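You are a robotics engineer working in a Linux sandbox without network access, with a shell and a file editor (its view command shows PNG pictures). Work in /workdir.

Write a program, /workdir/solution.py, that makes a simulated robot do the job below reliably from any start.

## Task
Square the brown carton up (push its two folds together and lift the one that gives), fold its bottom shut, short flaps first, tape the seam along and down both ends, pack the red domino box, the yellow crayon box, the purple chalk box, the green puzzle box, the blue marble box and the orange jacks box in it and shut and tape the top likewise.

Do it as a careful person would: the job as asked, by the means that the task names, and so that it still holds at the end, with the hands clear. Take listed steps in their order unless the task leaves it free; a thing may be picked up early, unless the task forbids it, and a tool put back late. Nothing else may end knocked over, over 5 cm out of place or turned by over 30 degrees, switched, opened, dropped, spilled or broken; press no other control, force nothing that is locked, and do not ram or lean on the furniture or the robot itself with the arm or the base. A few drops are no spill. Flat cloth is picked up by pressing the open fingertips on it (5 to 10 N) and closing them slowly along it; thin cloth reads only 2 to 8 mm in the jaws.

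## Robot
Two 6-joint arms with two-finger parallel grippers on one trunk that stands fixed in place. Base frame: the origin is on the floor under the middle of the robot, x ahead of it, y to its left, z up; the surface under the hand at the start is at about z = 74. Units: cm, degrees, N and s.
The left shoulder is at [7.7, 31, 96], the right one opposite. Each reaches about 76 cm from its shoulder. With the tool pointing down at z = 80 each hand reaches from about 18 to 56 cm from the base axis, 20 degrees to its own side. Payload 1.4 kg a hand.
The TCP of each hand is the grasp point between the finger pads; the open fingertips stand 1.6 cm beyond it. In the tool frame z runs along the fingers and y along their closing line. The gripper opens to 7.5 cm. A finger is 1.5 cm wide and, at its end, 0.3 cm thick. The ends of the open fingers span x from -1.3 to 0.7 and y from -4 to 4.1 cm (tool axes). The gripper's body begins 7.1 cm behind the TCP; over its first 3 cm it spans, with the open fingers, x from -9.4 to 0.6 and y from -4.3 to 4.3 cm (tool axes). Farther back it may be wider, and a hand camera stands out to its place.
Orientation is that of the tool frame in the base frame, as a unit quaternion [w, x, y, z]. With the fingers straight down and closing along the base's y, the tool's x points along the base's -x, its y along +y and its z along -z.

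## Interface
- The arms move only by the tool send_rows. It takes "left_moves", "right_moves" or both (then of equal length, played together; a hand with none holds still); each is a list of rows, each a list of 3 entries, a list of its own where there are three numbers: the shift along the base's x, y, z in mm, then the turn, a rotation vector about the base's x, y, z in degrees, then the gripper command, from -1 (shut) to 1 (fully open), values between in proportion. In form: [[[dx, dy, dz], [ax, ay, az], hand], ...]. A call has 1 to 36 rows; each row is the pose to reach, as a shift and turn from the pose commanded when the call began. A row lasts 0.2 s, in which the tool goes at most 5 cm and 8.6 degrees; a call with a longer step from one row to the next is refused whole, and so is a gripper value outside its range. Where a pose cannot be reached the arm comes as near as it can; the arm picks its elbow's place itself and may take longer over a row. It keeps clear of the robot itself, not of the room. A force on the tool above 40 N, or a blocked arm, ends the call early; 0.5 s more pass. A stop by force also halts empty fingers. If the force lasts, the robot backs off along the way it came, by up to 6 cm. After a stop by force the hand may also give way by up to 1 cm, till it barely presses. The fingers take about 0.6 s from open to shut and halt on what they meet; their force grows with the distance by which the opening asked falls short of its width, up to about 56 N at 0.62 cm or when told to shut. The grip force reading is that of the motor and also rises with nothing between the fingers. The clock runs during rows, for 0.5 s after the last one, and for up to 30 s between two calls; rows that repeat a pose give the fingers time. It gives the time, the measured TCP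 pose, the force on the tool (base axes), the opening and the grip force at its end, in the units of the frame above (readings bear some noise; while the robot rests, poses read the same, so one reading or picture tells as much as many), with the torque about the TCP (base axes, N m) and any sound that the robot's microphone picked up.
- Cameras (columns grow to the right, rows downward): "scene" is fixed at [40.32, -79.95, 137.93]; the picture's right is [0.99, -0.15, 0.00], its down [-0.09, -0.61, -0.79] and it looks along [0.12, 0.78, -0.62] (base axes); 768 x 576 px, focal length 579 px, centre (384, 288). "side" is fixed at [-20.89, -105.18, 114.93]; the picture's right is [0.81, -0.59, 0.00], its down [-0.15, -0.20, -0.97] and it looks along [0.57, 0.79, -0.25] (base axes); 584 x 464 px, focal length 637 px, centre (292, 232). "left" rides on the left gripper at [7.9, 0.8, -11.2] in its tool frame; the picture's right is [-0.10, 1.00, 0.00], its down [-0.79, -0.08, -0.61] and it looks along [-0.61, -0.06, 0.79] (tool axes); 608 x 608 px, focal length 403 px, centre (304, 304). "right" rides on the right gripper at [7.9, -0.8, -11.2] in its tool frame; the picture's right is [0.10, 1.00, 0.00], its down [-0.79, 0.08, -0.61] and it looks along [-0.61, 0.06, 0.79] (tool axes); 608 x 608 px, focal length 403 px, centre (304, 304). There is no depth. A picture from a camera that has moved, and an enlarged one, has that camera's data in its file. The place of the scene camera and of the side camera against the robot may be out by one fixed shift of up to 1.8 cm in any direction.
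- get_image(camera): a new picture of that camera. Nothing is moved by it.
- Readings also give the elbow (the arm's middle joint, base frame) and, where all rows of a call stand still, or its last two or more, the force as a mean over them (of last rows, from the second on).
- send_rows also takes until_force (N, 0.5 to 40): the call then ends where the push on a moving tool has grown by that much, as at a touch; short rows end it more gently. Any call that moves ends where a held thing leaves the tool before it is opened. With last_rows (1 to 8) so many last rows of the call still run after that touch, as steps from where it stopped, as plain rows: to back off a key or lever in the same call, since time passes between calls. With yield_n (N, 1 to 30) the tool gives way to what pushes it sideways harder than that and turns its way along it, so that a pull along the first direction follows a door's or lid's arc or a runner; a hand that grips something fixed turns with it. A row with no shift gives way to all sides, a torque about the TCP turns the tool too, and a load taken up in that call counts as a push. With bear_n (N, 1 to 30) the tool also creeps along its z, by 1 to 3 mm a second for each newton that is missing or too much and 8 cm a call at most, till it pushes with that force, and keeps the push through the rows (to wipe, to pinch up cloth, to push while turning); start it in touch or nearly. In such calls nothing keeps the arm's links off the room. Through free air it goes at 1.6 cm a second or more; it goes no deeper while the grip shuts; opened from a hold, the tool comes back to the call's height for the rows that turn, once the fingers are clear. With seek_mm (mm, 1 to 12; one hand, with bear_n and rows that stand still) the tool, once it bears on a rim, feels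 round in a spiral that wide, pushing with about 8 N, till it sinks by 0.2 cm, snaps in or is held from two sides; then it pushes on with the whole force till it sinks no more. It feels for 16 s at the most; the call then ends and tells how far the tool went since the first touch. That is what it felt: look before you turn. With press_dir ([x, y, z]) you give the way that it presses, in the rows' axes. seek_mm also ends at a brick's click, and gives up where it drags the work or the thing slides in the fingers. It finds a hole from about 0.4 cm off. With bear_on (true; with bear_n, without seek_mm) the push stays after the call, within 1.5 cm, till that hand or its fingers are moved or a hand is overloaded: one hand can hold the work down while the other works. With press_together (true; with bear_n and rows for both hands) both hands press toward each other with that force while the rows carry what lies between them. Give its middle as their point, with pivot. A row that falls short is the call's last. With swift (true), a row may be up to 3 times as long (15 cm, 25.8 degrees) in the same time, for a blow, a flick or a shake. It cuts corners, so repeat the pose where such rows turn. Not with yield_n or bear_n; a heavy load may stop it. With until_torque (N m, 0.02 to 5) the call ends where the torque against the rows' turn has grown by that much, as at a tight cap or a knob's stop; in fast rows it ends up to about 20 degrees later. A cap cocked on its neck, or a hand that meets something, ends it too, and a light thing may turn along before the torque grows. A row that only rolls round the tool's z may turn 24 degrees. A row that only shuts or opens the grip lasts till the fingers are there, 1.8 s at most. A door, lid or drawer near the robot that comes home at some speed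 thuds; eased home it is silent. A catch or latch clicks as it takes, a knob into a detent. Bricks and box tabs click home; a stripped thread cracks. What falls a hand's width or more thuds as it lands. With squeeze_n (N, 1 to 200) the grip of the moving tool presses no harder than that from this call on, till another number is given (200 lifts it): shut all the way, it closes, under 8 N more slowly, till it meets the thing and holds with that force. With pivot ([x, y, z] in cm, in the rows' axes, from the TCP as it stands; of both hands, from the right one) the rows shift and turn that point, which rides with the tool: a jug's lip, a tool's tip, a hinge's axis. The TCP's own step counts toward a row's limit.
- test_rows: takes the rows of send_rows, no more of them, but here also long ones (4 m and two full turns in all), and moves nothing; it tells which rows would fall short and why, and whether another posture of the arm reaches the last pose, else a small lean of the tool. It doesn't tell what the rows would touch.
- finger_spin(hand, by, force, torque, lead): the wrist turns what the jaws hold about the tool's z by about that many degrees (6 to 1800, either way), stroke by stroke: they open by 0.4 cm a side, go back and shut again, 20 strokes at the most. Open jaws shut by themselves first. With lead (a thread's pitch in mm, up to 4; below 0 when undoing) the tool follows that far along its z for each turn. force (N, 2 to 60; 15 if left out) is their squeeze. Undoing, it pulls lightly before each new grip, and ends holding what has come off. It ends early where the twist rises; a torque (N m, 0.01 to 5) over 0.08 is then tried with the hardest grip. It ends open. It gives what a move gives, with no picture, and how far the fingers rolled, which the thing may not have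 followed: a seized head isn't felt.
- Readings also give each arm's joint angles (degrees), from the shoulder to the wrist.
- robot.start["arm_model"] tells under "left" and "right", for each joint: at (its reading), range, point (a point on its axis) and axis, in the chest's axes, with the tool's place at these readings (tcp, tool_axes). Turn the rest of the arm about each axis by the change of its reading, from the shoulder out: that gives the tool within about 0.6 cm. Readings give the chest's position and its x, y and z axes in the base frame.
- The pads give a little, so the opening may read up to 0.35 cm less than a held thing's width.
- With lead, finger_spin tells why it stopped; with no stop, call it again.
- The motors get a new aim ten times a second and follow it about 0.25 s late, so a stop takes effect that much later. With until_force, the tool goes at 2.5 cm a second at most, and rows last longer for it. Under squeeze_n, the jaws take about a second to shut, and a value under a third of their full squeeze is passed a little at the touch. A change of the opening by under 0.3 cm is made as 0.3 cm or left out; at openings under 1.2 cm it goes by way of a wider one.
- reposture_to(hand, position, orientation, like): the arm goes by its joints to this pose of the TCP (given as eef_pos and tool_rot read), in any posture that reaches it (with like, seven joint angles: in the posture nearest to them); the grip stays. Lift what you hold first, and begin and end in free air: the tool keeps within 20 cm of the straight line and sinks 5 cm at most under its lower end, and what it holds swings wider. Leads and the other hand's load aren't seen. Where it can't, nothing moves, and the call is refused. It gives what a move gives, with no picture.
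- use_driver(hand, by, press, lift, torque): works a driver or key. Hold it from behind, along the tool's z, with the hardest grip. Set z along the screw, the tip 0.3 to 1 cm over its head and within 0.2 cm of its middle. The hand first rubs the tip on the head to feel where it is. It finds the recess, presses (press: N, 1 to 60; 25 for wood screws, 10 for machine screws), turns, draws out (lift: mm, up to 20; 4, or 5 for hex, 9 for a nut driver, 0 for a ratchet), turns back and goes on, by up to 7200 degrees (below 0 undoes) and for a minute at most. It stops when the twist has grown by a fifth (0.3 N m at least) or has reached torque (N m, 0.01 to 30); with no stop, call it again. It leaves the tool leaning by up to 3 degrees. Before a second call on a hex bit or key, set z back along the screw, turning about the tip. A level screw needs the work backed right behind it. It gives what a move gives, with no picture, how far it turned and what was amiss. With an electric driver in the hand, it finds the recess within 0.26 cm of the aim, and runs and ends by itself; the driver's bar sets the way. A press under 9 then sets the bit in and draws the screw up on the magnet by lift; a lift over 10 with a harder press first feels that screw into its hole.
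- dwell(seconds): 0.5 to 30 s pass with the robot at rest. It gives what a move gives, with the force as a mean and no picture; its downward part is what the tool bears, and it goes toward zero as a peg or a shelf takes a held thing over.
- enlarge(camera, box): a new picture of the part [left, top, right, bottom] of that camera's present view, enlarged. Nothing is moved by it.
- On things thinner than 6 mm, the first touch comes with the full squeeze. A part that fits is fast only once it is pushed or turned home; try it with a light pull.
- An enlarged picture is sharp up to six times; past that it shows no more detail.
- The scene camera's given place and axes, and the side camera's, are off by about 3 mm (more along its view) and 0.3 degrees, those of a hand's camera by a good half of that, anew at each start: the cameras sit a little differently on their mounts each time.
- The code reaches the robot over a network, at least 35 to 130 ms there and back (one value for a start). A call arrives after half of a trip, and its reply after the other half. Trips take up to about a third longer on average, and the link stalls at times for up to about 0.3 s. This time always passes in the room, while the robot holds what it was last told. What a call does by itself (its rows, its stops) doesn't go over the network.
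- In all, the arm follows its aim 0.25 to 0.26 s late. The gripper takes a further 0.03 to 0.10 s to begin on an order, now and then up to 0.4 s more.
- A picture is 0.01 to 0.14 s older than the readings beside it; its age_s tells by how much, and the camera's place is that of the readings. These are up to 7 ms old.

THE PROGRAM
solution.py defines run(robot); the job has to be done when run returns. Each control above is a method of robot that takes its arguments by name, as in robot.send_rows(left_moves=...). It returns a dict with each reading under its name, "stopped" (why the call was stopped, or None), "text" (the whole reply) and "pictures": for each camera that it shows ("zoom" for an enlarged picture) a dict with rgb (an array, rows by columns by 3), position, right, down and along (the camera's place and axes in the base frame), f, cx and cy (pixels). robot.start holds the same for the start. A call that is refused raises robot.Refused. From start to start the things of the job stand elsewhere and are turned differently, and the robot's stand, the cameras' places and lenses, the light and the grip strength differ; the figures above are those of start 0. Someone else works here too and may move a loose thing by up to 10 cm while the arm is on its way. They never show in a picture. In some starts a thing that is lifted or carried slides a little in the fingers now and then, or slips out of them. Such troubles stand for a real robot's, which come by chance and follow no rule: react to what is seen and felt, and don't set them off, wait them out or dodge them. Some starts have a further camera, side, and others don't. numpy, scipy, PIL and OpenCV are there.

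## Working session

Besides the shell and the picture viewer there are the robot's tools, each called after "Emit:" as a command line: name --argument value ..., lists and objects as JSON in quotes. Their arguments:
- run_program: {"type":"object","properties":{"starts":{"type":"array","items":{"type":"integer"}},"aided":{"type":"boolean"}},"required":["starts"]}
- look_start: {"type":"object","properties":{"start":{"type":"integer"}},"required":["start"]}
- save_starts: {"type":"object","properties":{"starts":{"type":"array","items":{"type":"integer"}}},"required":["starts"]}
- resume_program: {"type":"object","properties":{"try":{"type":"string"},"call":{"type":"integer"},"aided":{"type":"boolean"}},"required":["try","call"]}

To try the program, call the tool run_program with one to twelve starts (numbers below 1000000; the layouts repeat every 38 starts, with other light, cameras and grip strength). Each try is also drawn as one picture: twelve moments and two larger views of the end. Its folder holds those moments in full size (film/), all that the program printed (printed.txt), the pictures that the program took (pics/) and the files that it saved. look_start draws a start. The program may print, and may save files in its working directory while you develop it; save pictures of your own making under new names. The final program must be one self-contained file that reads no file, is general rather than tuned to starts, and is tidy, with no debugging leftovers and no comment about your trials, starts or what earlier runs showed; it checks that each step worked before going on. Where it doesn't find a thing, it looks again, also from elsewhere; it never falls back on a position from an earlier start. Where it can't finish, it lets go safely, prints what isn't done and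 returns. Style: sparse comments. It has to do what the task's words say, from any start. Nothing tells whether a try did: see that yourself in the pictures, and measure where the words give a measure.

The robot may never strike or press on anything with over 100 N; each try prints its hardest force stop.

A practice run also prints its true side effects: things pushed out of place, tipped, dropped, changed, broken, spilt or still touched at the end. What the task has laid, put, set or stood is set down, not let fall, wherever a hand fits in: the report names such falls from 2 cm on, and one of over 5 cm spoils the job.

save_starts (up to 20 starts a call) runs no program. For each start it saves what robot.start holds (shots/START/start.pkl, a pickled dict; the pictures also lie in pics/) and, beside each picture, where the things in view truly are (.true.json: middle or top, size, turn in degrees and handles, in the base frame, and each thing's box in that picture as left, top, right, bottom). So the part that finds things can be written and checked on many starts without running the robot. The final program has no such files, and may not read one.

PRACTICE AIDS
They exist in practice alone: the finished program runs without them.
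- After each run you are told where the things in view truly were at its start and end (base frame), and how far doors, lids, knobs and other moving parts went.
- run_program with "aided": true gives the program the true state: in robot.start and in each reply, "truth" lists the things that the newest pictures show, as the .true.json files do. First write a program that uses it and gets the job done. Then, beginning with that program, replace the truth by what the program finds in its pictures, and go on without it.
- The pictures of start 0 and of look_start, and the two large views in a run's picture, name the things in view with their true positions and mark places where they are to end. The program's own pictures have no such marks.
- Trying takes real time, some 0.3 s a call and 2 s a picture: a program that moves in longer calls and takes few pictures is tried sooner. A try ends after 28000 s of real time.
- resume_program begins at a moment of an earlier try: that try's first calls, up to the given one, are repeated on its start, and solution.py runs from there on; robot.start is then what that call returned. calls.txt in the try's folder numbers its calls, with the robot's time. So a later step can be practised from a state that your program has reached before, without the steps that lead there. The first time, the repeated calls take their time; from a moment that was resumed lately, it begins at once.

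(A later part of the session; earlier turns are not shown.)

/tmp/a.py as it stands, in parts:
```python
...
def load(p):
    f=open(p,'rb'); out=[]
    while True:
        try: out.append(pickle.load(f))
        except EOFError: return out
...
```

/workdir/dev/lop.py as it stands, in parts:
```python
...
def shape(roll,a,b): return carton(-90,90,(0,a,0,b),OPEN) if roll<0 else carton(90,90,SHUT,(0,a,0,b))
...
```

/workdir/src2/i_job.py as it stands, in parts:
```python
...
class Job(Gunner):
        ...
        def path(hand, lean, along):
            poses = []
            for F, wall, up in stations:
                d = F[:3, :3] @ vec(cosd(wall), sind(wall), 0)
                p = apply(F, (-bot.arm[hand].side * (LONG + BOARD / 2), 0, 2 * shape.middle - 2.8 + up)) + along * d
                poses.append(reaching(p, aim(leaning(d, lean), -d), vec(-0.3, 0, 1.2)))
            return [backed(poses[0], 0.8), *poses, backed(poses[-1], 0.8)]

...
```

```bash
cd /workdir && cat mk.sh exp/f3.py exp/dev2.py; cat src2/*.py > solution.py; python -m pyflakes solution.py 2>&1 | head; python -c "import solution"; wc solution.py
```

```text
#!/bin/bash
# usage: mk.sh exp/file.py  -> solution.py = src2/*.py + dev2 + file
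cd /workdir; cat src2/*.py exp/dev2.py "$@" > solution.py; python3 -m py_compile solution.py && echo built
NAMES=['cal','survey','room','square','stand','half','turned','taped','upright',*TOYS,'half2','turned2','taped2','end']
def main(robot):
    j=begin(robot,FROM); FROM and upgrade(j); steps=dict(zip(NAMES,j.steps())); name=FROM and FROM.split('/')[1]
    if FROM: j.held={h:(*t,None,5.5)[:4] for h,t in j.held.items()}; sh=j.things['carton'][0]; j.things['carton']=(UPRIGHT if sh.roll==90 and name in ('upright','back',*TOYS) else sh),j.where('carton'); sh.__dict__.setdefault('flaps',(0,0,0))
    for name in NAMES[NAMES.index({'back':'orange'}.get(name,name))+1 if FROM else 0:NAMES.index(TO)+1]:
        j.persist(steps[name][1])
        if name in ('survey','room','end'): report(j)
        if name in TOYS: toys(j,name)
        if name=='room': log('  spot',j.spot)
        checkpoint(j,name)
    if TO=='end': j.leave(); log('DONE')

# ---- development helpers
import json, pickle, time, os, traceback
np.set_printoptions(precision=2, suppress=True, linewidth=200)
_LOG = open('log.txt', 'a'); _TR = open('trace.txt', 'a'); _JL = open('joints.pk', 'ab'); DRY = False; _J = [None]; _N = [0]; _T = {}; _T0 = time.time()
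def log(*a):
    print(*a, file=_LOG, flush=True)
def origin(skip=()):
    skip=(*skip,'creep')
    fs = [f for f in traceback.extract_stack() if f.filename.endswith('solution.py') and not f.name.startswith(('_', '<', 'origin')) and f.name not in skip]
    return '>'.join(f'{f.name}:{f.lineno}' for f in fs[-2:])
class Counter:
    def __init__(self, robot, n=0):
        self._r, self.n, self.start, self.Refused = robot, n, robot.start, robot.Refused
    def __getattr__(self, name):
        f = getattr(self._r, name)
        def g(**k):
            self.n += 1; r = f(**k)
            if not DRY and name in ('send_rows', 'dwell') and _J[0]:
                b = _J[0].bot; old, b.last = b.last, r
                pickle.dump((self.n, name, k, {h: (a.nominal.ik(a.sent)[0], b.joints(h), a.way.copy(), a.trim.copy(), a.push.copy(), a.weight, r[h+"_contact_force"], r["stopped"]) for h, a in b.arm.items()}), _JL); _JL.flush(); b.last = old
            if r.get('truth') and r.get('pictures'): _T.update({t['name']: dict(t, n=self.n) for t in r['truth']})
            return r
        return g
class _P(pickle.Pickler):
    def persistent_id(self, o):
        if isinstance(o, type) and globals().get(o.__name__) is o and o.__module__ == Bot.__module__: return o.__name__
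        if isinstance(o, Counter): return 'robot'
class _U(pickle.Unpickler):
    def persistent_load(self, k): return self.robot if k == 'robot' else globals()[k]
def checkpoint(j, name):
    if DRY: log('#', name); return
    with open(name + '.ck', 'wb') as f: _P(f).dump((j.bot.robot.n, _N[0], j))
    log(f'CHECKPOINT {name} call {j.bot.robot.n} t {j.bot.last["clock"]} real {time.time()-_T0:.0f}')
def begin(robot, ck=None):
    rob = Counter(robot)
    if ck is None: _J[0] = Job(rob)
    else:
        u = _U(open('/workdir/runs/' + ck + '.ck', 'rb')); u.robot = rob; rob.n, _N[0], _J[0] = u.load()
        for a in _J[0].bot.arm.values(): a.__dict__.setdefault('lag', np.array([-STICTION, STICTION]))
    return _J[0]
def fresh(): return {k: t for k, t in _T.items() if t['n'] >= _J[0].bot.robot.n - 3}
def flaps(T): return {''.join(w[0] for w in k.split()[2:]): t['now'] for k, t in T.items() if k.startswith('brown carton') and 'now' in t}
def cshort(T=None):
    T = fresh() if T is None else T; f = flaps(T); c = T.get('brown carton'); w = f.get('lw', f.get('rw', 180 - f['bw'] if 'bw' in f else None))
    return (f"{c['centre']} yaw {c['yaw']} tilt {c['tilt']}" if c else '-') + f' wall {w} ' + ' '.join(f'{k}={v:.0f}' for k, v in sorted(f.items()) if k.endswith('f') and abs(v) > 2)
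def keep(v, tag):
    _N[0] += 1; name = f's{_N[0]:03d}_{tag}_{v.camera}'; cv2.imwrite(name + '.png', v.raw[..., ::-1]); j = _J[0]
    with open(name + '.pk', 'wb') as f: _P(f).dump(dict(T=v.T, f=v.f, c=v.centre, free=np.packbits(v.free > .5), gains=j.bot.gains.get(v.camera), things={k: t for k, t in j.things.items()}, truth=fresh(), camera=v.camera))
_view = Bot.view
def _viewed(self, camera, around=None, radius=0.0, picture=None):
    picture = picture or self.picture(camera, around, radius); v = _view(self, camera, picture=picture); v.raw = picture['rgb']
    if not DRY: keep(v, origin(('view', 'glance', 'sweep', 'snap')).split('>')[-1].split(':')[0])
    return v
Bot.view = _viewed
def snap(tag='', cam='side', around=None, r=24):
    j = _J[0]; b = j.bot
    if DRY: return
    if cam == 'side' and not hasattr(b, 'side'):
        try: b.side = b.robot.get_image(camera='side')['pictures']['side']
        except Exception: b.side = None
    if cam == 'side' and b.side is None: cam = 'scene'
    around = j.where('carton')[:3, 3] + 11 * Z if around is None else np.asarray(around, float)
    if cam == 'side':
        old, b.scene = b.scene, b.side; whole = View(b.side, camera_pose(b.side)); b.scene = old
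        H, W = whole.free.shape; s = whole.f * r / np.linalg.norm(around - whole.T[:3, 3]); uv = whole.project(around)
        p = b.robot.enlarge(camera='side', box=[int(c) for c in (max(0, uv[0] - s * 4 / 3), max(0, uv[1] - s), min(W, uv[0] + s * 4 / 3), min(H, uv[1] + s))])['pictures']['zoom']
    else: p = b.picture(cam, around, r)
    _N[0] += 1; cv2.imwrite(f's{_N[0]:03d}_{tag}_snap.png', p['rgb'][..., ::-1]); log('  TRUE', tag, cshort())
def brief(tag, hands=HANDS):
    b = _J[0].bot; log(f"  {tag} " + ' | '.join(f"{h[0]} {b.tip(h).round(1)} e{b.miss(h).round(1)} w{b.width(h)}" for h in hands))
def show(T): return f'({T[0,3]:.1f},{T[1,3]:.1f},{yaw_of(T):.0f})'
_send = Bot.send
def _sent(self, rows, opening=None, **o):
    why = _send(self, rows, opening, **o)
    if not DRY:
        print(self.robot.n, origin(('play', 'move', 'press')), *[f"{h[0]} {self.tip(h).round(1)} e{self.miss(h).round(1)} r{gap(self.read(h), self.goal(h))[1]:.0f} w{self.width(h)}" + (f" p{self.arm[h].push.round(0)}" if np.any(self.arm[h].push) else '') for h in HANDS if h in rows or np.any(self.arm[h].push)], *[l for l in self.last['text'].splitlines() if l.startswith('heard')], file=_TR, flush=True)
    if why: log('  !! STOP', origin(('play', 'move', 'press', 'settle', 'travel')), why[:130])
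    return why
Bot.send = _sent
_play = Bot.play
def _played(self, poses, push=None, **o):
    for h, path in poses.items():
        ms = [self.arm[h].ik(T) for T in path]; i = int(np.argmin([m[1] for m in ms]))
        if ms[i][1] < -1: log('  !! REACH', origin(('play', 'move', 'press', 'settle')), h, path[i][:3, 3], ms[i][0].round(0), round(ms[i][1], 1))
    return _play(self, poses, push, **o)
Bot.play = _played
_see = Lookout.see_carton
def _seen(self, shapes=None, guess=None, *a, **k):
    g = self.where('carton') if guess is None else guess; views = _see(self, shapes, guess, *a, **k); sh, T = self.things['carton']
    if not DRY:
        s = Sighting(views, sh, T, (.2,)); log(f'  see {origin(("see_carton",))} {show(g)}->{show(T)} r{sh.roll} w{sh.wall} n{s.count} sh{s.share:.2f} sc{s.score:.2f} v{len(views)} |', cshort())
    return views
Lookout.see_carton = _seen
_adjust = adjust
def adjust(bot, fits, T):
    U, m = _adjust(bot, fits, T); log('  cal', ''.join(v.camera[0] for v, _ in fits), m.round(0).astype(int), show(U), bot.arm['left'].offset.round(1), bot.arm['right'].offset.round(1)); return U, m
def true_of(name):
    return next((t for k, t in _T.items() if k.startswith(name if name != 'gun' else 'red tape gun') and (name == 'gun' or k.endswith('box'))), None)
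def report(j):
    out = []
    for k, (s, T) in j.things.items():
        t = true_of(k) if k in TOYS or k == 'gun' else None
        if t and k == 'gun': T = T @ pose((-4.0, -.8, 0))
        out.append(f'{k}{show(T)}' + (f'e{(T[:2,3]-t["centre"][:2]).round(1)}{wrap(yaw_of(T)-t["yaw"],180):.0f}' if t else ''))
    log('  ', ' '.join(out))
_Failure_init = Failure.__init__
def _failing(self, *a):
    _Failure_init(self, *a); log('  !! FAIL', origin(('expect', 'play', 'move', 'press', 'settle')), str(a[0])[:100] if a else '')
Failure.__init__ = _failing
_run = run
def run(robot):
    try: main(robot)
    except Exception as e:
        log('ABORT', repr(e)[:200], [(f.name, f.lineno) for f in traceback.extract_tb(e.__traceback__)][1:])
        if not DRY and 'carton' in _J[0].things: snap('abort', r=30)
def watch(fn, every=1, split=0, r=24):
    """after each move made by the function fn: log the truth and keep a picture"""
    old = Bot.move; k = [0]
    def move(self, *a, **o):
        hands = [h for h in HANDS if h in o]; line = sys._getframe(1).f_lineno
        if sys._getframe(1).f_code.co_name != fn: return old(self, *a, **o)
        parts = [o]
        if split and all(isinstance(o[h], list) for h in hands): parts = [{**o, **{h: o[h][i] for h in hands}} for i in range(len(o[hands[0]]))]
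        elif split and not any(isinstance(o[h], list) for h in hands) and any(np.any(self.arm[h].push) for h in hands):
            n = max(1, int(max(gap(self.goal(h), o[h])[0] for h in hands) / split)); parts = [{**o, **{h: blend(self.goal(h), o[h], (i + 1) / n) for h in hands}} for i in range(n)]
        for p in parts:
            old(self, *a, **p)
            if not DRY and any(np.any(self.arm[h].push) for h in HANDS):
                k[0] += 1
                if k[0] % every == 0: snap(f'{fn}{line}', r=r); brief('    ')
    Bot.move = move
import sys
def watch2(fn, r=26, parts=3):
    """after each move made by fn (lists of waypoints in a few parts): log the truth and keep a picture"""
    old = Bot.move
    def move(self, *a, **o):
        if sys._getframe(1).f_code.co_name != fn or DRY: return old(self, *a, **o)
        hands = [h for h in HANDS if h in o]; n = max(len(o[h]) if isinstance(o[h], list) else 1 for h in hands)
        for ix in np.array_split(np.arange(n), min(parts, n)):
            old(self, *a, **{**o, **{h: [o[h][i] for i in ix] for h in hands if isinstance(o[h], list)}})
            snap(f'{fn}{sys._getframe(1).f_lineno}', r=r); brief('    ', hands)
    Bot.move = move

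_tape_seen = Gunner.tape_seen
def _tseen(self, B, view):
    r = [6, 22] if DRY else _tape_seen(self, B, view); log('  tape', np.round(r, 1), 'rips', self.bot.heard.count('rip'), 'snap' in self.bot.heard); return r
Gunner.tape_seen = _tseen
_held = Gunner.see_gun_held
def _hseen(self):
    if DRY: return
    a = self.bot.arm['right']; g = a.grip; _held(self); G = self.bot.read('right') @ inv(a.grip); t = true_of('gun')
    log('  held', difference(g, a.grip).round(1), 'mid', apply(G, (-4, -.8, 2.9)).round(1), 'tilt %.0f' % np.degrees(np.arccos(G[2, 2])), t and (t['centre'], t['tilt']))
Gunner.see_gun_held = _hseen
def toys(j, n):
    t = true_of(n)
    if t: log('  TOY', n, apply(inv(j.where('carton')), t['centre']).round(1), round(wrap(t['yaw'] - yaw_of(j.where('carton')), 180)), t['tilt'])
def upgrade(j):
    j.bot.table=j.table
    if hasattr(j,'spot'): j.__dict__.setdefault('landing', j.spot + (0, 0.8 * (j.spot[0] - 43)))
    sh=j.things['carton'][0]; sh.__dict__.setdefault('limp', sh.roll<=0 and sh.roll>-180 and max(sh.flaps)<45)
    return j
_up=upgrade
def upgrade(j):
    _up(j); sh,T=j.things.get('gun',(None,None))
    if sh is not None: j.things['gun']=next((s for s in FALLEN_GUNS if s.roll==getattr(sh,'roll',0)),GUN),T
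    return j
def resync(j, n):
    """for a resume from a call between checkpoints"""
    b=j.bot; b.last=b.robot.start; b.robot.n=n
    for h,a in b.arm.items(): a.sent,a.goal,a.push,a.trim,a.opening,a.adrift,a.turning=b.reported(h),b.read(h),0*Z,np.zeros(6),b.width(h),True,b.joints(h)
def go_on(j,frm,to):
    steps=dict(zip(NAMES,j.steps()))
    for name in NAMES[NAMES.index(frm)+1:NAMES.index(to)+1]:
        j.persist(steps[name][1])
        if name in ('survey','room','end'): report(j)
        if name in TOYS: toys(j,name)
        checkpoint(j,name)
    if to=='end': j.leave(); log('DONE')
NAMES=['cal','survey','room','square','stand','half','turned','taped','upright',*TOYS,'half2','turned2','taped2','end']
_srch=Lookout.search
def _search(self,name,*a,**k):
    _srch(self,name,*a,**k); t=true_of(name); log('  found',name,getattr(self.things[name][0],'roll',''),show(self.where(name)),t and (t['centre'],t['yaw'],t['tilt']))
Lookout.search=_search
_persist=Job.persist
def _persisting(self,step,*a):
    def loud(f):
        def g(*a):
            try: return f(*a)
            except Failure: raise
            except Exception as e:
                log('  !! FAIL CRASH',repr(e)[:150],[(f.name,f.lineno) for f in traceback.extract_tb(e.__traceback__)][-4:]); raise
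        return g
    self.recover=loud(lambda:Job.recover(self))
    try: return _persist(self,loud(step),*a)
    finally: del self.recover
Job.persist=_persisting
_resume=Bot.resume
def _resumed(self,why,rows):
    m={h:self.miss(h).round(1) for h in HANDS}; ok=_resume(self,why,rows)
    if 'blocked' in why: log('  !! RESUME',ok,origin(('play','move','press','settle','travel','send')),why[:30],m,{h:self.miss(h).round(1) for h in HANDS})
    return ok
Bot.resume=_resumed
_si=Job.see_inside
def _see_inside(self,name):
    s=_si(self,name); t=true_of(name); m=apply(s.T,s.shape.size[2]/2*Z)
    log('  inside',name,s.shape.size,s.count,'sh%.2f sc%.2f'%(s.share,s.score),s.fair,apply(inv(self.where('carton')),m),'tilt %.0f'%np.degrees(np.arccos(s.T[2,2])),t and ((m-t['centre']).round(1),round(wrap(yaw_of(s.T)-t['yaw'],180)),t['tilt'],self.bot.robot.n-t['n'])); return s
Job.see_inside=_see_inside
_li=Job.look_inside
def _look_inside(self):
    old=self.inside; r=_li(self); log('  more',r,{k[0]:round(float(v-old[k]),1) for k,v in self.inside.items() if abs(v-old[k])>1}); return r
Job.look_inside=_look_inside
python3.13: No module named pyflakes
  2709  17063 136188 solution.py
```

Emit:
run_program --starts '[84,85,86,87]' --aided false

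```text
start 84: the program ran to its end; ended at 2278 s after 1478 calls; force stops 0; side effects: none; picture: runs/141_start84/film.png
truly, at the start (base frame, cm): brown carton middle [43.2, -19.4, 74.2], turned -92.0 degrees; red domino box middle [41.5, 15.8, 75.7], turned -13.0 degrees; brown carton inside top [39.2, -19.3, 81.8], turned -92.0 degrees; yellow crayon box middle [42.1, 4.5, 75.1], turned 111.0 degrees; purple chalk box middle [69.0, 16.5, 75.3], turned -173.0 degrees; green puzzle box middle [57.2, 28.9, 75.8], turned 40.0 degrees; blue marble box middle [37.2, 27.4, 75.8], turned -57.0 degrees; orange jacks box middle [59.5, 2.6, 75.5], turned -144.0 degrees; brown carton front bottom flap middle [34.8, -19.1, 74.2], turned to 0.0 degrees (shut 90.0, open 0.0); brown carton left bottom flap middle [35.3, -15.7, 74.8], turned to 0.0 degrees (shut 90.0, open 0.0); brown carton left wall middle [43.3, -15.9, 74.8], turned to 2.0 degrees (shut 90.0, open 0.0); brown carton back bottom flap middle [34.3, -34.1, 75.1], turned to 0.0 degrees (shut 90.0, open 0.0); brown carton back wall middle [42.7, -34.4, 75.1], turned to 178.0 degrees (shut 90.0, open 0.0); brown carton right bottom flap middle [34.6, -37.7, 74.4], turned to -0.0 degrees (shut 90.0, open 0.0); brown carton left top flap middle [51.3, -16.2, 74.8], turned to 0.0 degrees (shut 90.0, open 0.0); brown carton front top flap middle [51.6, -19.7, 74.2], turned to 0.0 degrees (shut 90.0, open 0.0)
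truly, at the end (base frame, cm): brown carton middle [50.4, -13.3, 78.7], turned -92.0 degrees; red domino box middle [39.4, -17.7, 76.4], turned 87.0 degrees; brown carton inside top [42.7, -13.0, 74.8], turned -92.0 degrees; yellow crayon box middle [46.0, -17.9, 75.8], turned 85.0 degrees; purple chalk box middle [46.4, -8.7, 76.0], turned -88.0 degrees; green puzzle box middle [39.5, -8.2, 76.5], turned 87.0 degrees; blue marble box middle [46.3, -13.8, 78.9], turned -89.0 degrees; orange jacks box middle [39.5, -12.4, 79.7], turned 88.0 degrees; brown carton left top flap middle [43.0, -5.7, 82.9], turned to 90.0 degrees (shut 90.0, open 0.0); brown carton back top flap middle [38.8, -12.9, 83.3], turned to 90.1 degrees (shut 90.0, open 0.0); brown carton left wall middle [43.1, -1.8, 78.7], turned to 89.8 degrees (shut 90.0, open 0.0); brown carton back wall middle [35.0, -12.8, 78.7], turned to 90.2 degrees (shut 90.0, open 0.0); brown carton front top flap middle [46.6, -13.1, 83.3], turned to 90.3 degrees (shut 90.0, open 0.0); brown carton left bottom flap middle [43.0, -5.7, 74.5], turned to 89.7 degrees (shut 90.0, open 0.0); brown carton right top flap middle [42.4, -20.4, 82.9], turned to 90.0 degrees (shut 90.0, open 0.0); brown carton back bottom flap middle [38.8, -12.9, 74.2], turned to 90.0 degrees (shut 90.0, open 0.0)
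truly, parts that move: brown carton front bottom flap turns from 90 (shut) to 0 (open) degrees: 0 at the start, -1.4 to 90.3 on the way, 90 at the end; brown carton left bottom flap turns from 90 (shut) to 0 (open) degrees: 0 at the start, 0 to 124.1 on the way, 89.7 at the end; brown carton left wall turns from 90 (shut) to 0 (open) degrees: 2 at the start, 2 to 135 on the way, 89.8 at the end; brown carton back bottom flap turns from 90 (shut) to 0 (open) degrees: 0 at the start, -0.9 to 90.3 on the way, 90 at the end; brown carton back wall turns from 90 (shut) to 0 (open) degrees: 178 at the start, 56.2 to 178 on the way, 90.2 at the end; brown carton right bottom flap turns from 90 (shut) to 0 (open) degrees: -0 at the start, -0 to 125.6 on the way, 89.7 at the end; brown carton left top flap turns from 90 (shut) to 0 (open) degrees: 0 at the start, 0 to 111.5 on the way, 90 at the end; brown carton front top flap turns from 90 (shut) to 0 (open) degrees: 0 at the start, -12.3 to 90.3 on the way, 90.3 at the end
The carton is packed and taped.

start 85: the program ran to its end; ended at 2424 s after 1615 calls; force stops 0; side effects: none; picture: runs/141_start85/film.png
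truly, at the start (base frame, cm): brown carton middle [48.2, -12.2, 74.2], turned -53.0 degrees; red domino box middle [52.5, 27.1, 75.7], turned 47.0 degrees; brown carton inside top [45.0, -14.6, 81.8], turned -53.0 degrees; yellow crayon box middle [38.6, 11.5, 75.1], turned -11.0 degrees; purple chalk box middle [58.5, 10.4, 75.3], turned -74.0 degrees; green puzzle box middle [68.8, 21.4, 75.8], turned 58.0 degrees; blue marble box middle [46.6, 37.4, 75.8], turned -7.0 degrees; orange jacks box middle [69.0, 33.3, 75.5], turned 161.0 degrees; brown carton left bottom flap middle [39.7, -14.2, 74.8], turned to 0.0 degrees (shut 90.0, open 0.0); brown carton front bottom flap middle [41.5, -17.3, 74.2], turned to 0.0 degrees (shut 90.0, open 0.0); brown carton left wall middle [46.1, -9.4, 74.8], turned to 2.0 degrees (shut 90.0, open 0.0); brown carton left top flap middle [52.4, -4.6, 74.8], turned to 0.0 degrees (shut 90.0, open 0.0); brown carton back bottom flap middle [50.6, -29.2, 75.1], turned to 0.0 degrees (shut 90.0, open 0.0); brown carton front top flap middle [54.9, -7.1, 74.2], turned to 0.0 degrees (shut 90.0, open 0.0); pink gift tray middle [50.0, 67.8, 76.5], turned -90.0 degrees; brown carton back wall middle [57.3, -24.1, 75.1], turned to 178.0 degrees (shut 90.0, open 0.0)
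truly, at the end (base frame, cm): brown carton middle [50.0, -13.8, 78.7], turned -91.0 degrees; red domino box middle [38.9, -18.0, 76.4], turned -94.0 degrees; brown carton inside top [42.3, -13.6, 74.8], turned -91.0 degrees; yellow crayon box middle [45.7, -18.3, 75.8], turned 86.0 degrees; purple chalk box middle [46.0, -9.4, 76.0], turned 86.0 degrees; green puzzle box middle [39.1, -8.5, 76.5], turned 89.0 degrees; blue marble box middle [45.5, -14.3, 78.9], turned 92.0 degrees; orange jacks box middle [38.8, -13.7, 79.7], turned -91.0 degrees; brown carton left top flap middle [42.4, -6.1, 82.9], turned to 90.0 degrees (shut 90.0, open 0.0); brown carton left wall middle [42.6, -2.3, 78.7], turned to 91.3 degrees (shut 90.0, open 0.0); brown carton back top flap middle [38.5, -13.2, 83.3], turned to 90.3 degrees (shut 90.0, open 0.0); brown carton back wall middle [34.6, -13.1, 78.7], turned to 88.7 degrees (shut 90.0, open 0.0); brown carton left bottom flap middle [42.4, -6.1, 74.5], turned to 89.7 degrees (shut 90.0, open 0.0); brown carton front top flap middle [46.2, -13.7, 83.3], turned to 90.3 degrees (shut 90.0, open 0.0); brown carton back bottom flap middle [38.5, -13.2, 74.2], turned to 90.0 degrees (shut 90.0, open 0.0); brown carton right top flap middle [42.2, -20.8, 82.9], turned to 90.0 degrees (shut 90.0, open 0.0)
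truly, parts that move: brown carton left bottom flap turns from 90 (shut) to 0 (open) degrees: 0 at the start, 0 to 121.5 on the way, 89.7 at the end; brown carton front bottom flap turns from 90 (shut) to 0 (open) degrees: 0 at the start, -1.3 to 90.3 on the way, 90 at the end; brown carton left wall turns from 90 (shut) to 0 (open) degrees: 2 at the start, 2 to 135 on the way, 91.3 at the end; brown carton left top flap turns from 90 (shut) to 0 (open) degrees: 0 at the start, -0.3 to 125.8 on the way, 90 at the end; brown carton back bottom flap turns from 90 (shut) to 0 (open) degrees: 0 at the start, -0.1 to 90.3 on the way, 90 at the end; brown carton front top flap turns from 90 (shut) to 0 (open) degrees: 0 at the start, -11.7 to 90.3 on the way, 90.3 at the end; brown carton back wall turns from 90 (shut) to 0 (open) degrees: 178 at the start, 45 to 178 on the way, 88.7 at the end; brown carton back top flap turns from 90 (shut) to 0 (open) degrees: 0 at the start, -11.3 to 90.3 on the way, 90.3 at the end
The carton is packed and taped.

start 86: the program ran to its end; ended at 2069 s after 1341 calls; force stops 0; side effects: none; picture: runs/141_start86/film.png
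truly, at the start (base frame, cm): brown carton middle [44.2, -12.1, 74.2], turned -74.0 degrees; red domino box middle [39.0, 6.7, 75.7], turned 146.0 degrees; brown carton inside top [40.4, -13.2, 81.8], turned -74.0 degrees; yellow crayon box middle [51.2, 10.5, 75.1], turned -100.0 degrees; purple chalk box middle [56.8, 25.6, 75.3], turned -149.0 degrees; green puzzle box middle [43.6, 28.1, 75.8], turned 171.0 degrees; blue marble box middle [35.6, 19.6, 75.8], turned 163.0 degrees; orange jacks box middle [64.5, 8.5, 75.5], turned -84.0 degrees; brown carton left bottom flap middle [35.5, -10.9, 74.8], turned to 0.0 degrees (shut 90.0, open 0.0); brown carton front bottom flap middle [36.1, -14.4, 74.2], turned to 0.0 degrees (shut 90.0, open 0.0); brown carton left wall middle [43.2, -8.7, 74.8], turned to 2.0 degrees (shut 90.0, open 0.0); brown carton back bottom flap middle [40.3, -28.8, 75.1], turned to 0.0 degrees (shut 90.0, open 0.0); pink gift tray middle [45.0, 62.8, 76.5], turned -90.0 degrees; brown carton left top flap middle [50.9, -6.5, 74.8], turned to 0.0 degrees (shut 90.0, open 0.0); brown carton back wall middle [48.3, -26.5, 75.1], turned to 178.0 degrees (shut 90.0, open 0.0); brown carton right bottom flap middle [41.6, -32.1, 74.4], turned to -0.0 degrees (shut 90.0, open 0.0)
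truly, at the end (base frame, cm): brown carton middle [51.2, -13.3, 78.7], turned -93.0 degrees; red domino box middle [39.9, -17.4, 76.4], turned 86.0 degrees; brown carton inside top [43.6, -12.9, 74.8], turned -93.0 degrees; yellow crayon box middle [46.5, -17.6, 75.8], turned 86.0 degrees; purple chalk box middle [46.5, -8.5, 76.0], turned -95.0 degrees; green puzzle box middle [40.2, -7.9, 76.5], turned 89.0 degrees; blue marble box middle [47.0, -13.4, 78.9], turned -90.0 degrees; orange jacks box middle [40.4, -12.8, 79.7], turned 87.0 degrees; brown carton back top flap middle [39.7, -12.5, 83.3], turned to 90.3 degrees (shut 90.0, open 0.0); brown carton back wall middle [35.9, -12.3, 78.7], turned to 89.2 degrees (shut 90.0, open 0.0); brown carton right top flap middle [43.3, -20.1, 82.9], turned to 90.0 degrees (shut 90.0, open 0.0); brown carton left top flap middle [43.9, -5.4, 82.9], turned to 90.0 degrees (shut 90.0, open 0.0); brown carton right wall middle [43.0, -23.9, 78.7], turned to 90.8 degrees (shut 90.0, open 0.0); brown carton left wall middle [44.1, -1.6, 78.7], turned to 90.8 degrees (shut 90.0, open 0.0); brown carton front top flap middle [47.4, -13.1, 83.3], turned to 90.3 degrees (shut 90.0, open 0.0); brown carton back bottom flap middle [39.7, -12.5, 74.2], turned to 90.0 degrees (shut 90.0, open 0.0)
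truly, parts that move: brown carton left bottom flap turns from 90 (shut) to 0 (open) degrees: 0 at the start, 0 to 121.5 on the way, 89.7 at the end; brown carton front bottom flap turns from 90 (shut) to 0 (open) degrees: 0 at the start, -1.4 to 90.3 on the way, 90 at the end; brown carton left wall turns from 90 (shut) to 0 (open) degrees: 2 at the start, 2 to 135 on the way, 90.8 at the end; brown carton back bottom flap turns from 90 (shut) to 0 (open) degrees: 0 at the start, -1.2 to 90.3 on the way, 90 at the end; brown carton left top flap turns from 90 (shut) to 0 (open) degrees: 0 at the start, -1 to 125.8 on the way, 90 at the end; brown carton back wall turns from 90 (shut) to 0 (open) degrees: 178 at the start, 45 to 178 on the way, 89.2 at the end; brown carton right bottom flap turns from 90 (shut) to 0 (open) degrees: -0 at the start, -0 to 123.3 on the way, 89.7 at the end; brown carton front top flap turns from 90 (shut) to 0 (open) degrees: 0 at the start, -1.2 to 90.3 on the way, 90.3 at the end
The carton is packed and taped.

start 87: the program ran to its end; ended at 2153 s after 1432 calls; force stops 1, the hardest at 40 N; side effects: none; picture: runs/141_start87/film.png
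truly, at the start (base frame, cm): brown carton middle [42.6, -0.1, 74.2], turned -96.0 degrees; red domino box middle [28.4, 22.2, 75.7], turned 64.0 degrees; brown carton inside top [38.7, 0.4, 81.8], turned -96.0 degrees; yellow crayon box middle [45.9, 16.7, 75.1], turned -179.0 degrees; purple chalk box middle [55.8, 17.4, 75.3], turned 87.0 degrees; green puzzle box middle [51.9, 35.5, 75.8], turned 170.0 degrees; blue marble box middle [39.8, 40.0, 75.8], turned 79.0 degrees; orange jacks box middle [47.5, 25.1, 75.5], turned -130.0 degrees; brown carton back bottom flap middle [32.6, -14.0, 75.1], turned to 0.0 degrees (shut 90.0, open 0.0); brown carton front bottom flap middle [34.3, 0.9, 74.2], turned to 0.0 degrees (shut 90.0, open 0.0); brown carton left bottom flap middle [35.1, 4.3, 74.8], turned to 0.0 degrees (shut 90.0, open 0.0); brown carton right bottom flap middle [32.6, -17.6, 74.4], turned to -0.0 degrees (shut 90.0, open 0.0); brown carton back wall middle [40.9, -15.0, 75.1], turned to 178.0 degrees (shut 90.0, open 0.0); brown carton left wall middle [43.0, 3.4, 74.8], turned to 2.0 degrees (shut 90.0, open 0.0); brown carton right wall middle [40.5, -18.5, 74.4], turned to 2.0 degrees (shut 90.0, open 0.0); brown carton back top flap middle [49.3, -15.9, 75.1], turned to 0.0 degrees (shut 90.0, open 0.0)
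truly, at the end (base frame, cm): brown carton middle [51.2, -13.6, 78.7], turned -91.0 degrees; red domino box middle [40.3, -17.9, 76.4], turned -91.0 degrees; brown carton inside top [43.5, -13.4, 74.8], turned -91.0 degrees; yellow crayon box middle [46.6, -18.0, 75.8], turned 88.0 degrees; purple chalk box middle [46.0, -9.0, 76.0], turned 89.0 degrees; green puzzle box middle [39.4, -8.7, 76.5], turned -89.0 degrees; blue marble box middle [47.0, -14.0, 78.9], turned 92.0 degrees; orange jacks box middle [40.5, -13.1, 79.7], turned -91.0 degrees; brown carton left top flap middle [43.6, -5.9, 82.9], turned to 90.0 degrees (shut 90.0, open 0.0); brown carton left wall middle [43.8, -2.1, 78.7], turned to 90.7 degrees (shut 90.0, open 0.0); red tape gun middle [38.0, -40.5, 76.9], turned 6.0 degrees; brown carton back top flap middle [39.6, -13.1, 83.3], turned to 90.1 degrees (shut 90.0, open 0.0); brown carton left bottom flap middle [43.6, -5.9, 74.5], turned to 89.7 degrees (shut 90.0, open 0.0); brown carton back wall middle [35.8, -13.0, 78.7], turned to 89.3 degrees (shut 90.0, open 0.0); brown carton front top flap middle [47.3, -13.5, 83.3], turned to 90.3 degrees (shut 90.0, open 0.0); brown carton back bottom flap middle [39.6, -13.1, 74.2], turned to 90.0 degrees (shut 90.0, open 0.0)
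truly, parts that move: brown carton back bottom flap turns from 90 (shut) to 0 (open) degrees: 0 at the start, -1.9 to 90.3 on the way, 90 at the end; brown carton front bottom flap turns from 90 (shut) to 0 (open) degrees: 0 at the start, -1.4 to 90.3 on the way, 90 at the end; brown carton left bottom flap turns from 90 (shut) to 0 (open) degrees: 0 at the start, 0 to 120.6 on the way, 89.7 at the end; brown carton right bottom flap turns from 90 (shut) to 0 (open) degrees: -0 at the start, -0 to 122.6 on the way, 89.7 at the end; brown carton back wall turns from 90 (shut) to 0 (open) degrees: 178 at the start, 45 to 178 on the way, 89.3 at the end; brown carton left wall turns from 90 (shut) to 0 (open) degrees: 2 at the start, 2 to 135 on the way, 90.7 at the end; brown carton right wall turns from 90 (shut) to 0 (open) degrees: 2 at the start, 2 to 135 on the way, 90.7 at the end; brown carton back top flap turns from 90 (shut) to 0 (open) degrees: 0 at the start, -11.5 to 90.3 on the way, 90.1 at the end
The carton is packed and taped.
```

View /workdir/runs/141_start84/film.png

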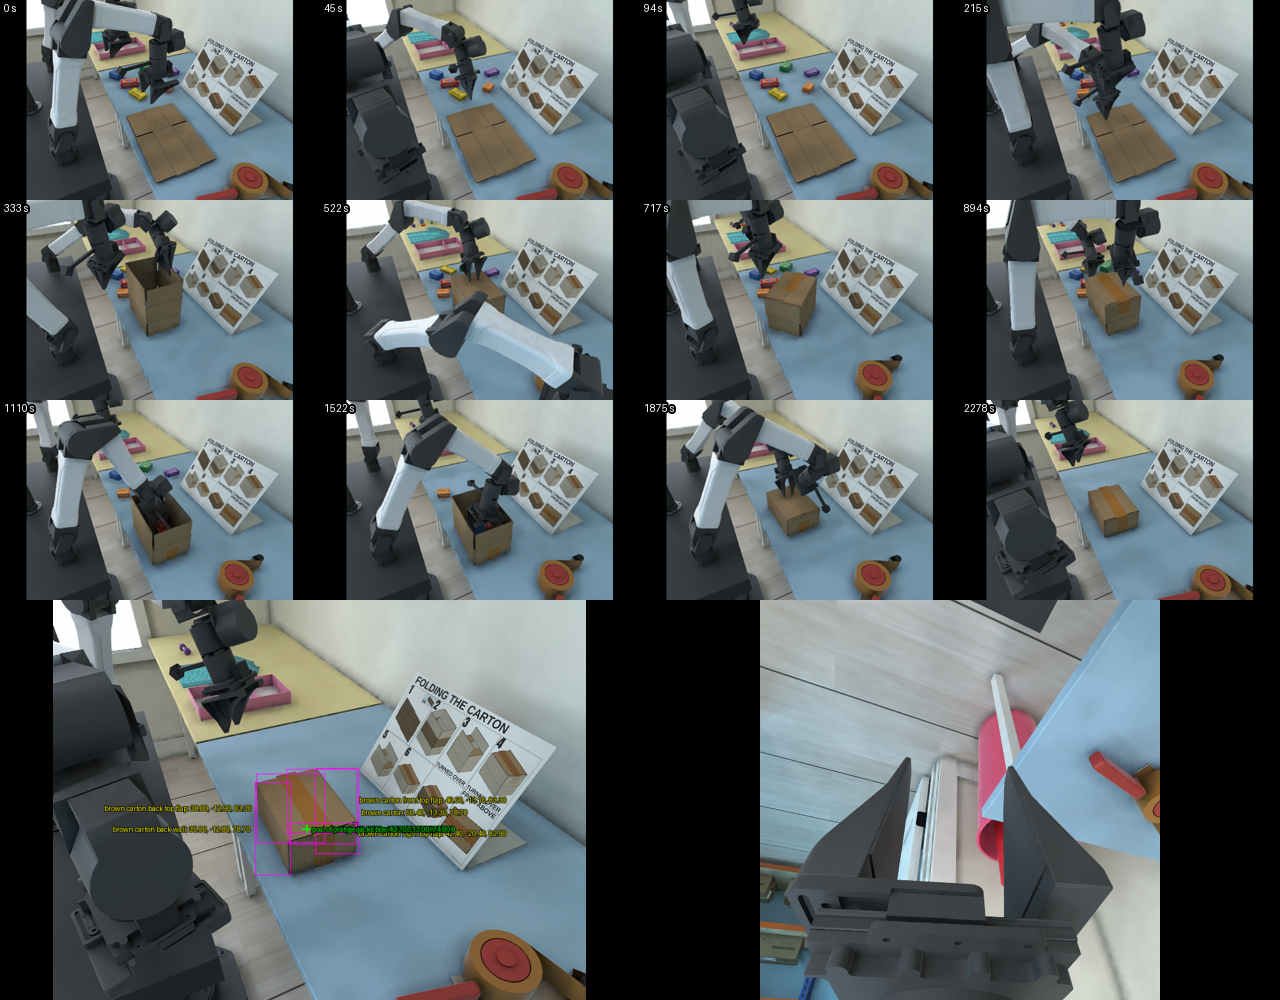

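```bash
cd /workdir && ls runs/141_start84 && ls runs/141_start84/film && ls runs/141_start84/pics | wc -l && ls runs/141_start84/pics | tail -12 && cat dev/V.py | head -40
```

```text
calls.txt
film
film.png
pics
printed.txt
solution.py
00_0s.png
01_45s.png
02_94s.png
03_215s.png
04_333s.png
05_522s.png
06_717s.png
07_894s.png
08_1110s.png
09_1522s.png
10_1875s.png
11_2278s.png
498
962_right.json
962_right.png
978_right.json
978_right.png
979_zoom.json
979_zoom.png
981_left.json
981_left.png
982_zoom.json
982_zoom.png
987_left.json
987_left.png
import glob, pickle, json, os, sys, time
for _f in sorted(glob.glob('/workdir/src2/*.py')): exec(open(_f).read())
np.set_printoptions(precision=2, suppress=True, linewidth=200)
def save(name,im): cv2.imwrite('/workdir/pics/'+name+'.png',np.ascontiguousarray(im[...,::-1]))
def truths(s):
    T={}
    for f in glob.glob(f'/workdir/shots/{s}/pics/*.true.json'):
        d=json.load(open(f)); d=d if isinstance(d,list) else d.get('things',d)
        for t in d: T.setdefault(t['name'],t)
    return T
def flat_true(T):
    ref={'left wall':(-3.5,0),'back wall':(15,0),'right wall':(18.5,0),'front bottom flap':(0,-8.4),'front top flap':(0,8.4),'back bottom flap':(15,-8.4),'back top flap':(15,8.4),'left bottom flap':(-3.5,-8),'left top flap':(-3.5,8),'right bottom flap':(18.5,-8),'right top flap':(18.5,8)}
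    A=np.array([v for k,v in ref.items() if 'brown carton '+k in T]); B=np.array([T['brown carton '+k]['centre'][:2] for k in ref if 'brown carton '+k in T])
    a,b=A-A.mean(0),B-B.mean(0); yaw=atand((a[:,0]*b[:,1]-a[:,1]*b[:,0]).sum(),(a*b).sum()); R=rot(Z,yaw)
    return pose((*(B.mean(0)-R[:2,:2]@A.mean(0)),74),R)@pose((7.5,0,0))
class Fake:
    def __init__(self,start): self.start=start
def startbot(s): return Bot(Fake(pickle.load(open(f'/workdir/shots/{s}/start.pkl','rb'))))
def load(f):
    d=pickle.load(open(f[:-4]+'.pkl','rb')); p=d['pic']; p['rgb']=cv2.imread(f)[...,::-1].copy(); d['T']={t['name']:t for t in d.get('truth') or []}
    return p,d
def loadview(b,f):
    p,d=load(f); b.last=d['last']; v=b.view(f[:-4].split('_')[-1],picture=p); v.truth=d['T']; return v
def draw(v,items,k=1.0,mask=True,crop=None):
    im=cv2.resize((v.rgb*255*(.55+.45*v.free[...,None] if mask else 1)).astype('u1'),None,fx=k,fy=k,interpolation=cv2.INTER_CUBIC); allp=[]
    for sh,T in items:
        p,al,ac,out,_=sh.seen_from(apply(inv(T),v.T[:3,3])); allp.append(v.project(apply(T,p))*k)
        for a,b,o in zip(v.project(apply(T,p-.15*al))*k-.5,v.project(apply(T,p+.15*al))*k-.5,out):
            if np.abs(a).max()<5000 and np.abs(b).max()<5000: cv2.line(im,tuple((a*8).round().astype(int).tolist()),tuple((b*8).round().astype(int).tolist()),(255,0,255) if o else (0,255,0),1,cv2.LINE_AA,3)
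    if crop:
        P=np.vstack(allp); lo=np.maximum(P.min(0)-crop,0).astype(int); hi=np.maximum((P.max(0)+crop).astype(int),lo+5); im=im[lo[1]:hi[1],lo[0]:hi[0]]
    return im
def tile(ims,cols,w=None):
    if w: ims=[cv2.resize(i,None,fx=w/max(i.shape[:2]),fy=w/max(i.shape[:2]),interpolation=cv2.INTER_AREA) for i in ims if i.size]
    H=max(i.shape[0] for i in ims); W=max(i.shape[1] for i in ims); ims=[np.pad(i,((0,H-i.shape[0]),(0,W-i.shape[1]),(0,0))) for i in ims]; ims+=[ims[0]*0]*(-len(ims)%cols)
    return np.vstack([np.hstack(ims[i:i+cols]) for i in range(0,len(ims),cols)])
def calibrated(s):
    b=startbot(s); a,b.scene_error,b.G=pickle.load(open(f'/tmp/cal{s}.pkl','rb'))
    for h in a: b.arm[h].offset,b.arm[h].shift,b.arm[h].mount=a[h]
    return b
```

```bash
cd /workdir && sed -n '1,3p;400,412p' runs/141_start84/calls.txt | cut -c1-220; cat runs/141_start84/pics/978_right.json | head -c 700; grep -c . runs/141_start84/calls.txt; grep -n -i "heard\|snap\|rip" runs/141_start84/calls.txt | head
```

```text
1 1.4 s send_rows
2 5.5 s send_rows
3 5.7 s enlarge
400 611.8 s send_rows
401 615.3 s send_rows
402 617.8 s send_rows
403 617.9 s enlarge
404 620.5 s send_rows
405 621.6 s dwell
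406 621.7 s get_image
407 623.8 s send_rows
408 625.0 s dwell
409 625.1 s get_image
410 627.9 s send_rows
411 631.4 s send_rows
412 634.7 s send_rows
{"position": [40.89, -34.23, 105.89], "right": [-0.9981, -0.0608, 0.0076], "down": [-0.0496, 0.8747, 0.482], "along": [-0.036, 0.4808, -0.8761], "f": 403.1, "cx": 304.0, "cy": 304.0, "age_s": 0.025}1478
```

```bash
cd /workdir && cat > dev/sheet.py <<'E'
"""sheet.py NNN [starts]: for each try, the right hand's looks at the taped ends, and the last scene picture"""
import sys, glob, json, os, cv2, numpy as np
rows=[]
for d in sorted(glob.glob(f'/workdir/runs/{sys.argv[1]}_start*'),key=lambda d:int(d.split('start')[1])):
    if sys.argv[2:] and d.split('start')[1] not in sys.argv[2:]: continue
    ims=[]
    for f in sorted(glob.glob(d+'/pics/*_right.json'),key=lambda f:int(os.path.basename(f).split('_')[0])):
        c=json.load(open(f)); p,a=np.array(c['position']),np.array(c['along'])
        if a[1]>0.4 and p[1]<-30 and p[2]>95 and 25<p[0]<65:
            im=cv2.imread(f[:-4]+'png'); h=cv2.cvtColor(cv2.GaussianBlur(im,(0,0),2),cv2.COLOR_BGR2HSV)[:380]
            m=((h[...,0]>8)&(h[...,0]<26)&(h[...,1]>50)).astype('u1'); n,l,st,_=cv2.connectedComponentsWithStats(m)
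            if n<2: continue
            x,y,w,hh,ar=st[1+st[1:,4].argmax()]
            if ar<9000: continue
            r=max(w,hh)//2+12; cx,cy=x+w//2,y+hh//2; im=cv2.copyMakeBorder(im,400,400,400,400,0)[400+cy-r:400+cy+r,400+cx-r:400+cx+r]
            im=cv2.resize(im,(190,190),interpolation=cv2.INTER_AREA); cv2.putText(im,os.path.basename(f).split('_')[0],(2,14),0,.45,(0,0,255),1); ims.append(im)
    last=cv2.resize(cv2.imread(sorted(glob.glob(d+'/film/*.png'))[-1]),(253,190),interpolation=cv2.INTER_AREA); cv2.putText(last,d.split('_')[-1],(2,14),0,.5,(0,0,255),2)
    rows.append(np.hstack([last]+ims)); print(d,len(ims))
W=max(r.shape[1] for r in rows); cv2.imwrite('/workdir/pics/sheet.png',np.vstack([np.pad(r,((0,0),(0,W-r.shape[1]),(0,0))) for r in rows]))
E
python dev/sheet.py 141
```

```text
/workdir/runs/141_start84 19
/workdir/runs/141_start85 17
/workdir/runs/141_start86 16
/workdir/runs/141_start87 15
```

View /workdir/pics/sheet.png

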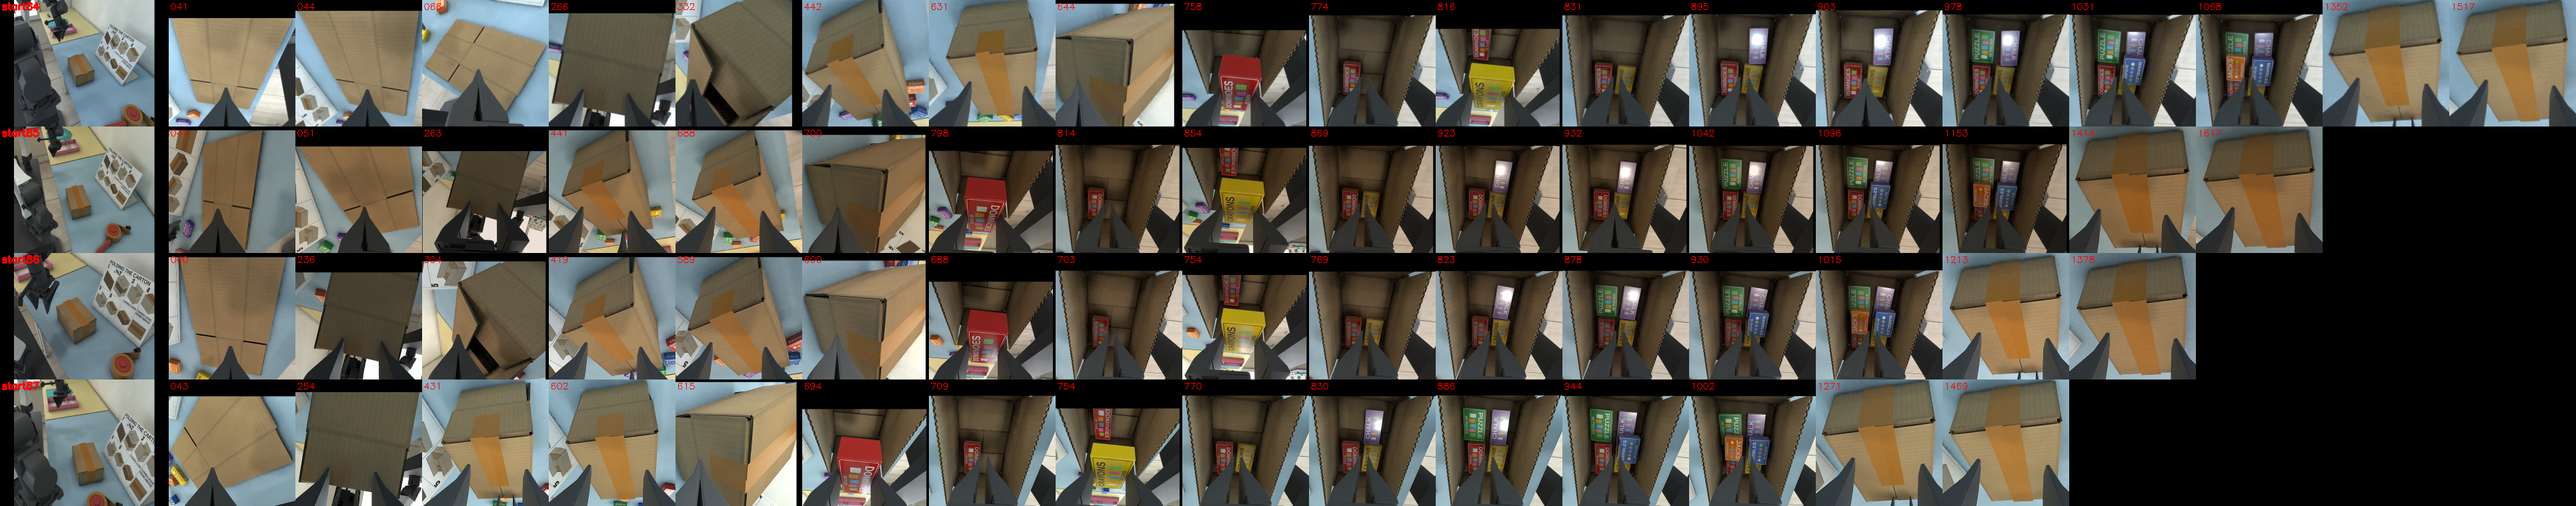

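```bash
cd /workdir && cp solution.py /workdir/dev/clean_141.py; for s in 84 85 86 87; do stat -c '%y %n' runs/141_start$s/solution.py runs/141_start$s/film.png | cut -c12-19,36-; done; ls shots/31 shots/31/pics; ls runs | grep -E 'start(31|69|107)$'; python - <<'E'
import json,glob
for f in glob.glob('/workdir/shots/31/pics/*.true.json'):
    d=json.load(open(f)); d=d if isinstance(d,list) else d.get('things',d)
    print(f,[(t['name'],t['centre'],t.get('yaw')) for t in d if 'flap' not in t['name']])
E
```

```text
17:56:27 runs/141_start84/solution.py
00:00:00 runs/141_start84/film.png
17:56:26 runs/141_start85/solution.py
00:00:00 runs/141_start85/film.png
17:56:26 runs/141_start86/solution.py
00:00:00 runs/141_start86/film.png
17:56:25 runs/141_start87/solution.py
00:00:00 runs/141_start87/film.png
shots/31:
pics
start.pkl

shots/31/pics:
000_left.json
000_left.png
000_left.true.json
000_right.json
000_right.png
000_right.true.json
000_scene.json
000_scene.png
000_scene.true.json
000_side.json
000_side.png
000_side.true.json
117_start31
118_start31Traceback (most recent call last):
  File "<stdin>", line 4, in <module>
KeyError: 'centre'
```

Emit:
look_start --start 31

```text
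clock: 0.0
left_eef_pos: [30.75, 42.74, 100.29]
left_tool_rot: [0.0, -0.004, 1.0, 0.005]
left_contact_force: [-0.8, -1.5, -0.3]
left_wrist_torque: [0.01, -0.03, -0.01]
left_gripper_width: 7.5
left_grasp_force: 0.0
left_joint angles: [-23.4, 10.1, 0.0, 88.4, 81.3, 90.6, -23.0]
left_elbow: [12.11, 32.59, 122.0]
right_eef_pos: [26.73, 1.04, 95.22]
right_tool_rot: [-0.008, -0.006, 1.0, -0.004]
right_contact_force: [-0.8, -0.7, 0.0]
right_wrist_torque: [-0.04, 0.01, -0.01]
right_gripper_width: 7.5
right_grasp_force: 0.1
right_joint angles: [50.9, 29.9, 0.0, 73.2, 77.8, 89.5, 50.2]
right_elbow: [15.6, -18.2, 118.89]
chest position: [-0.01, 0.02, 96.0]
chest axes: [[1.0, 0.0, 0.0], [0.0, 1.0, 0.0], [0.0, 0.0, 1.0]]
pictures: runs/142_start31/pics/000_scene.png, runs/142_start31/pics/000_right.png, runs/142_start31/pics/000_left.png, runs/142_start31/pics/000_side.png
```

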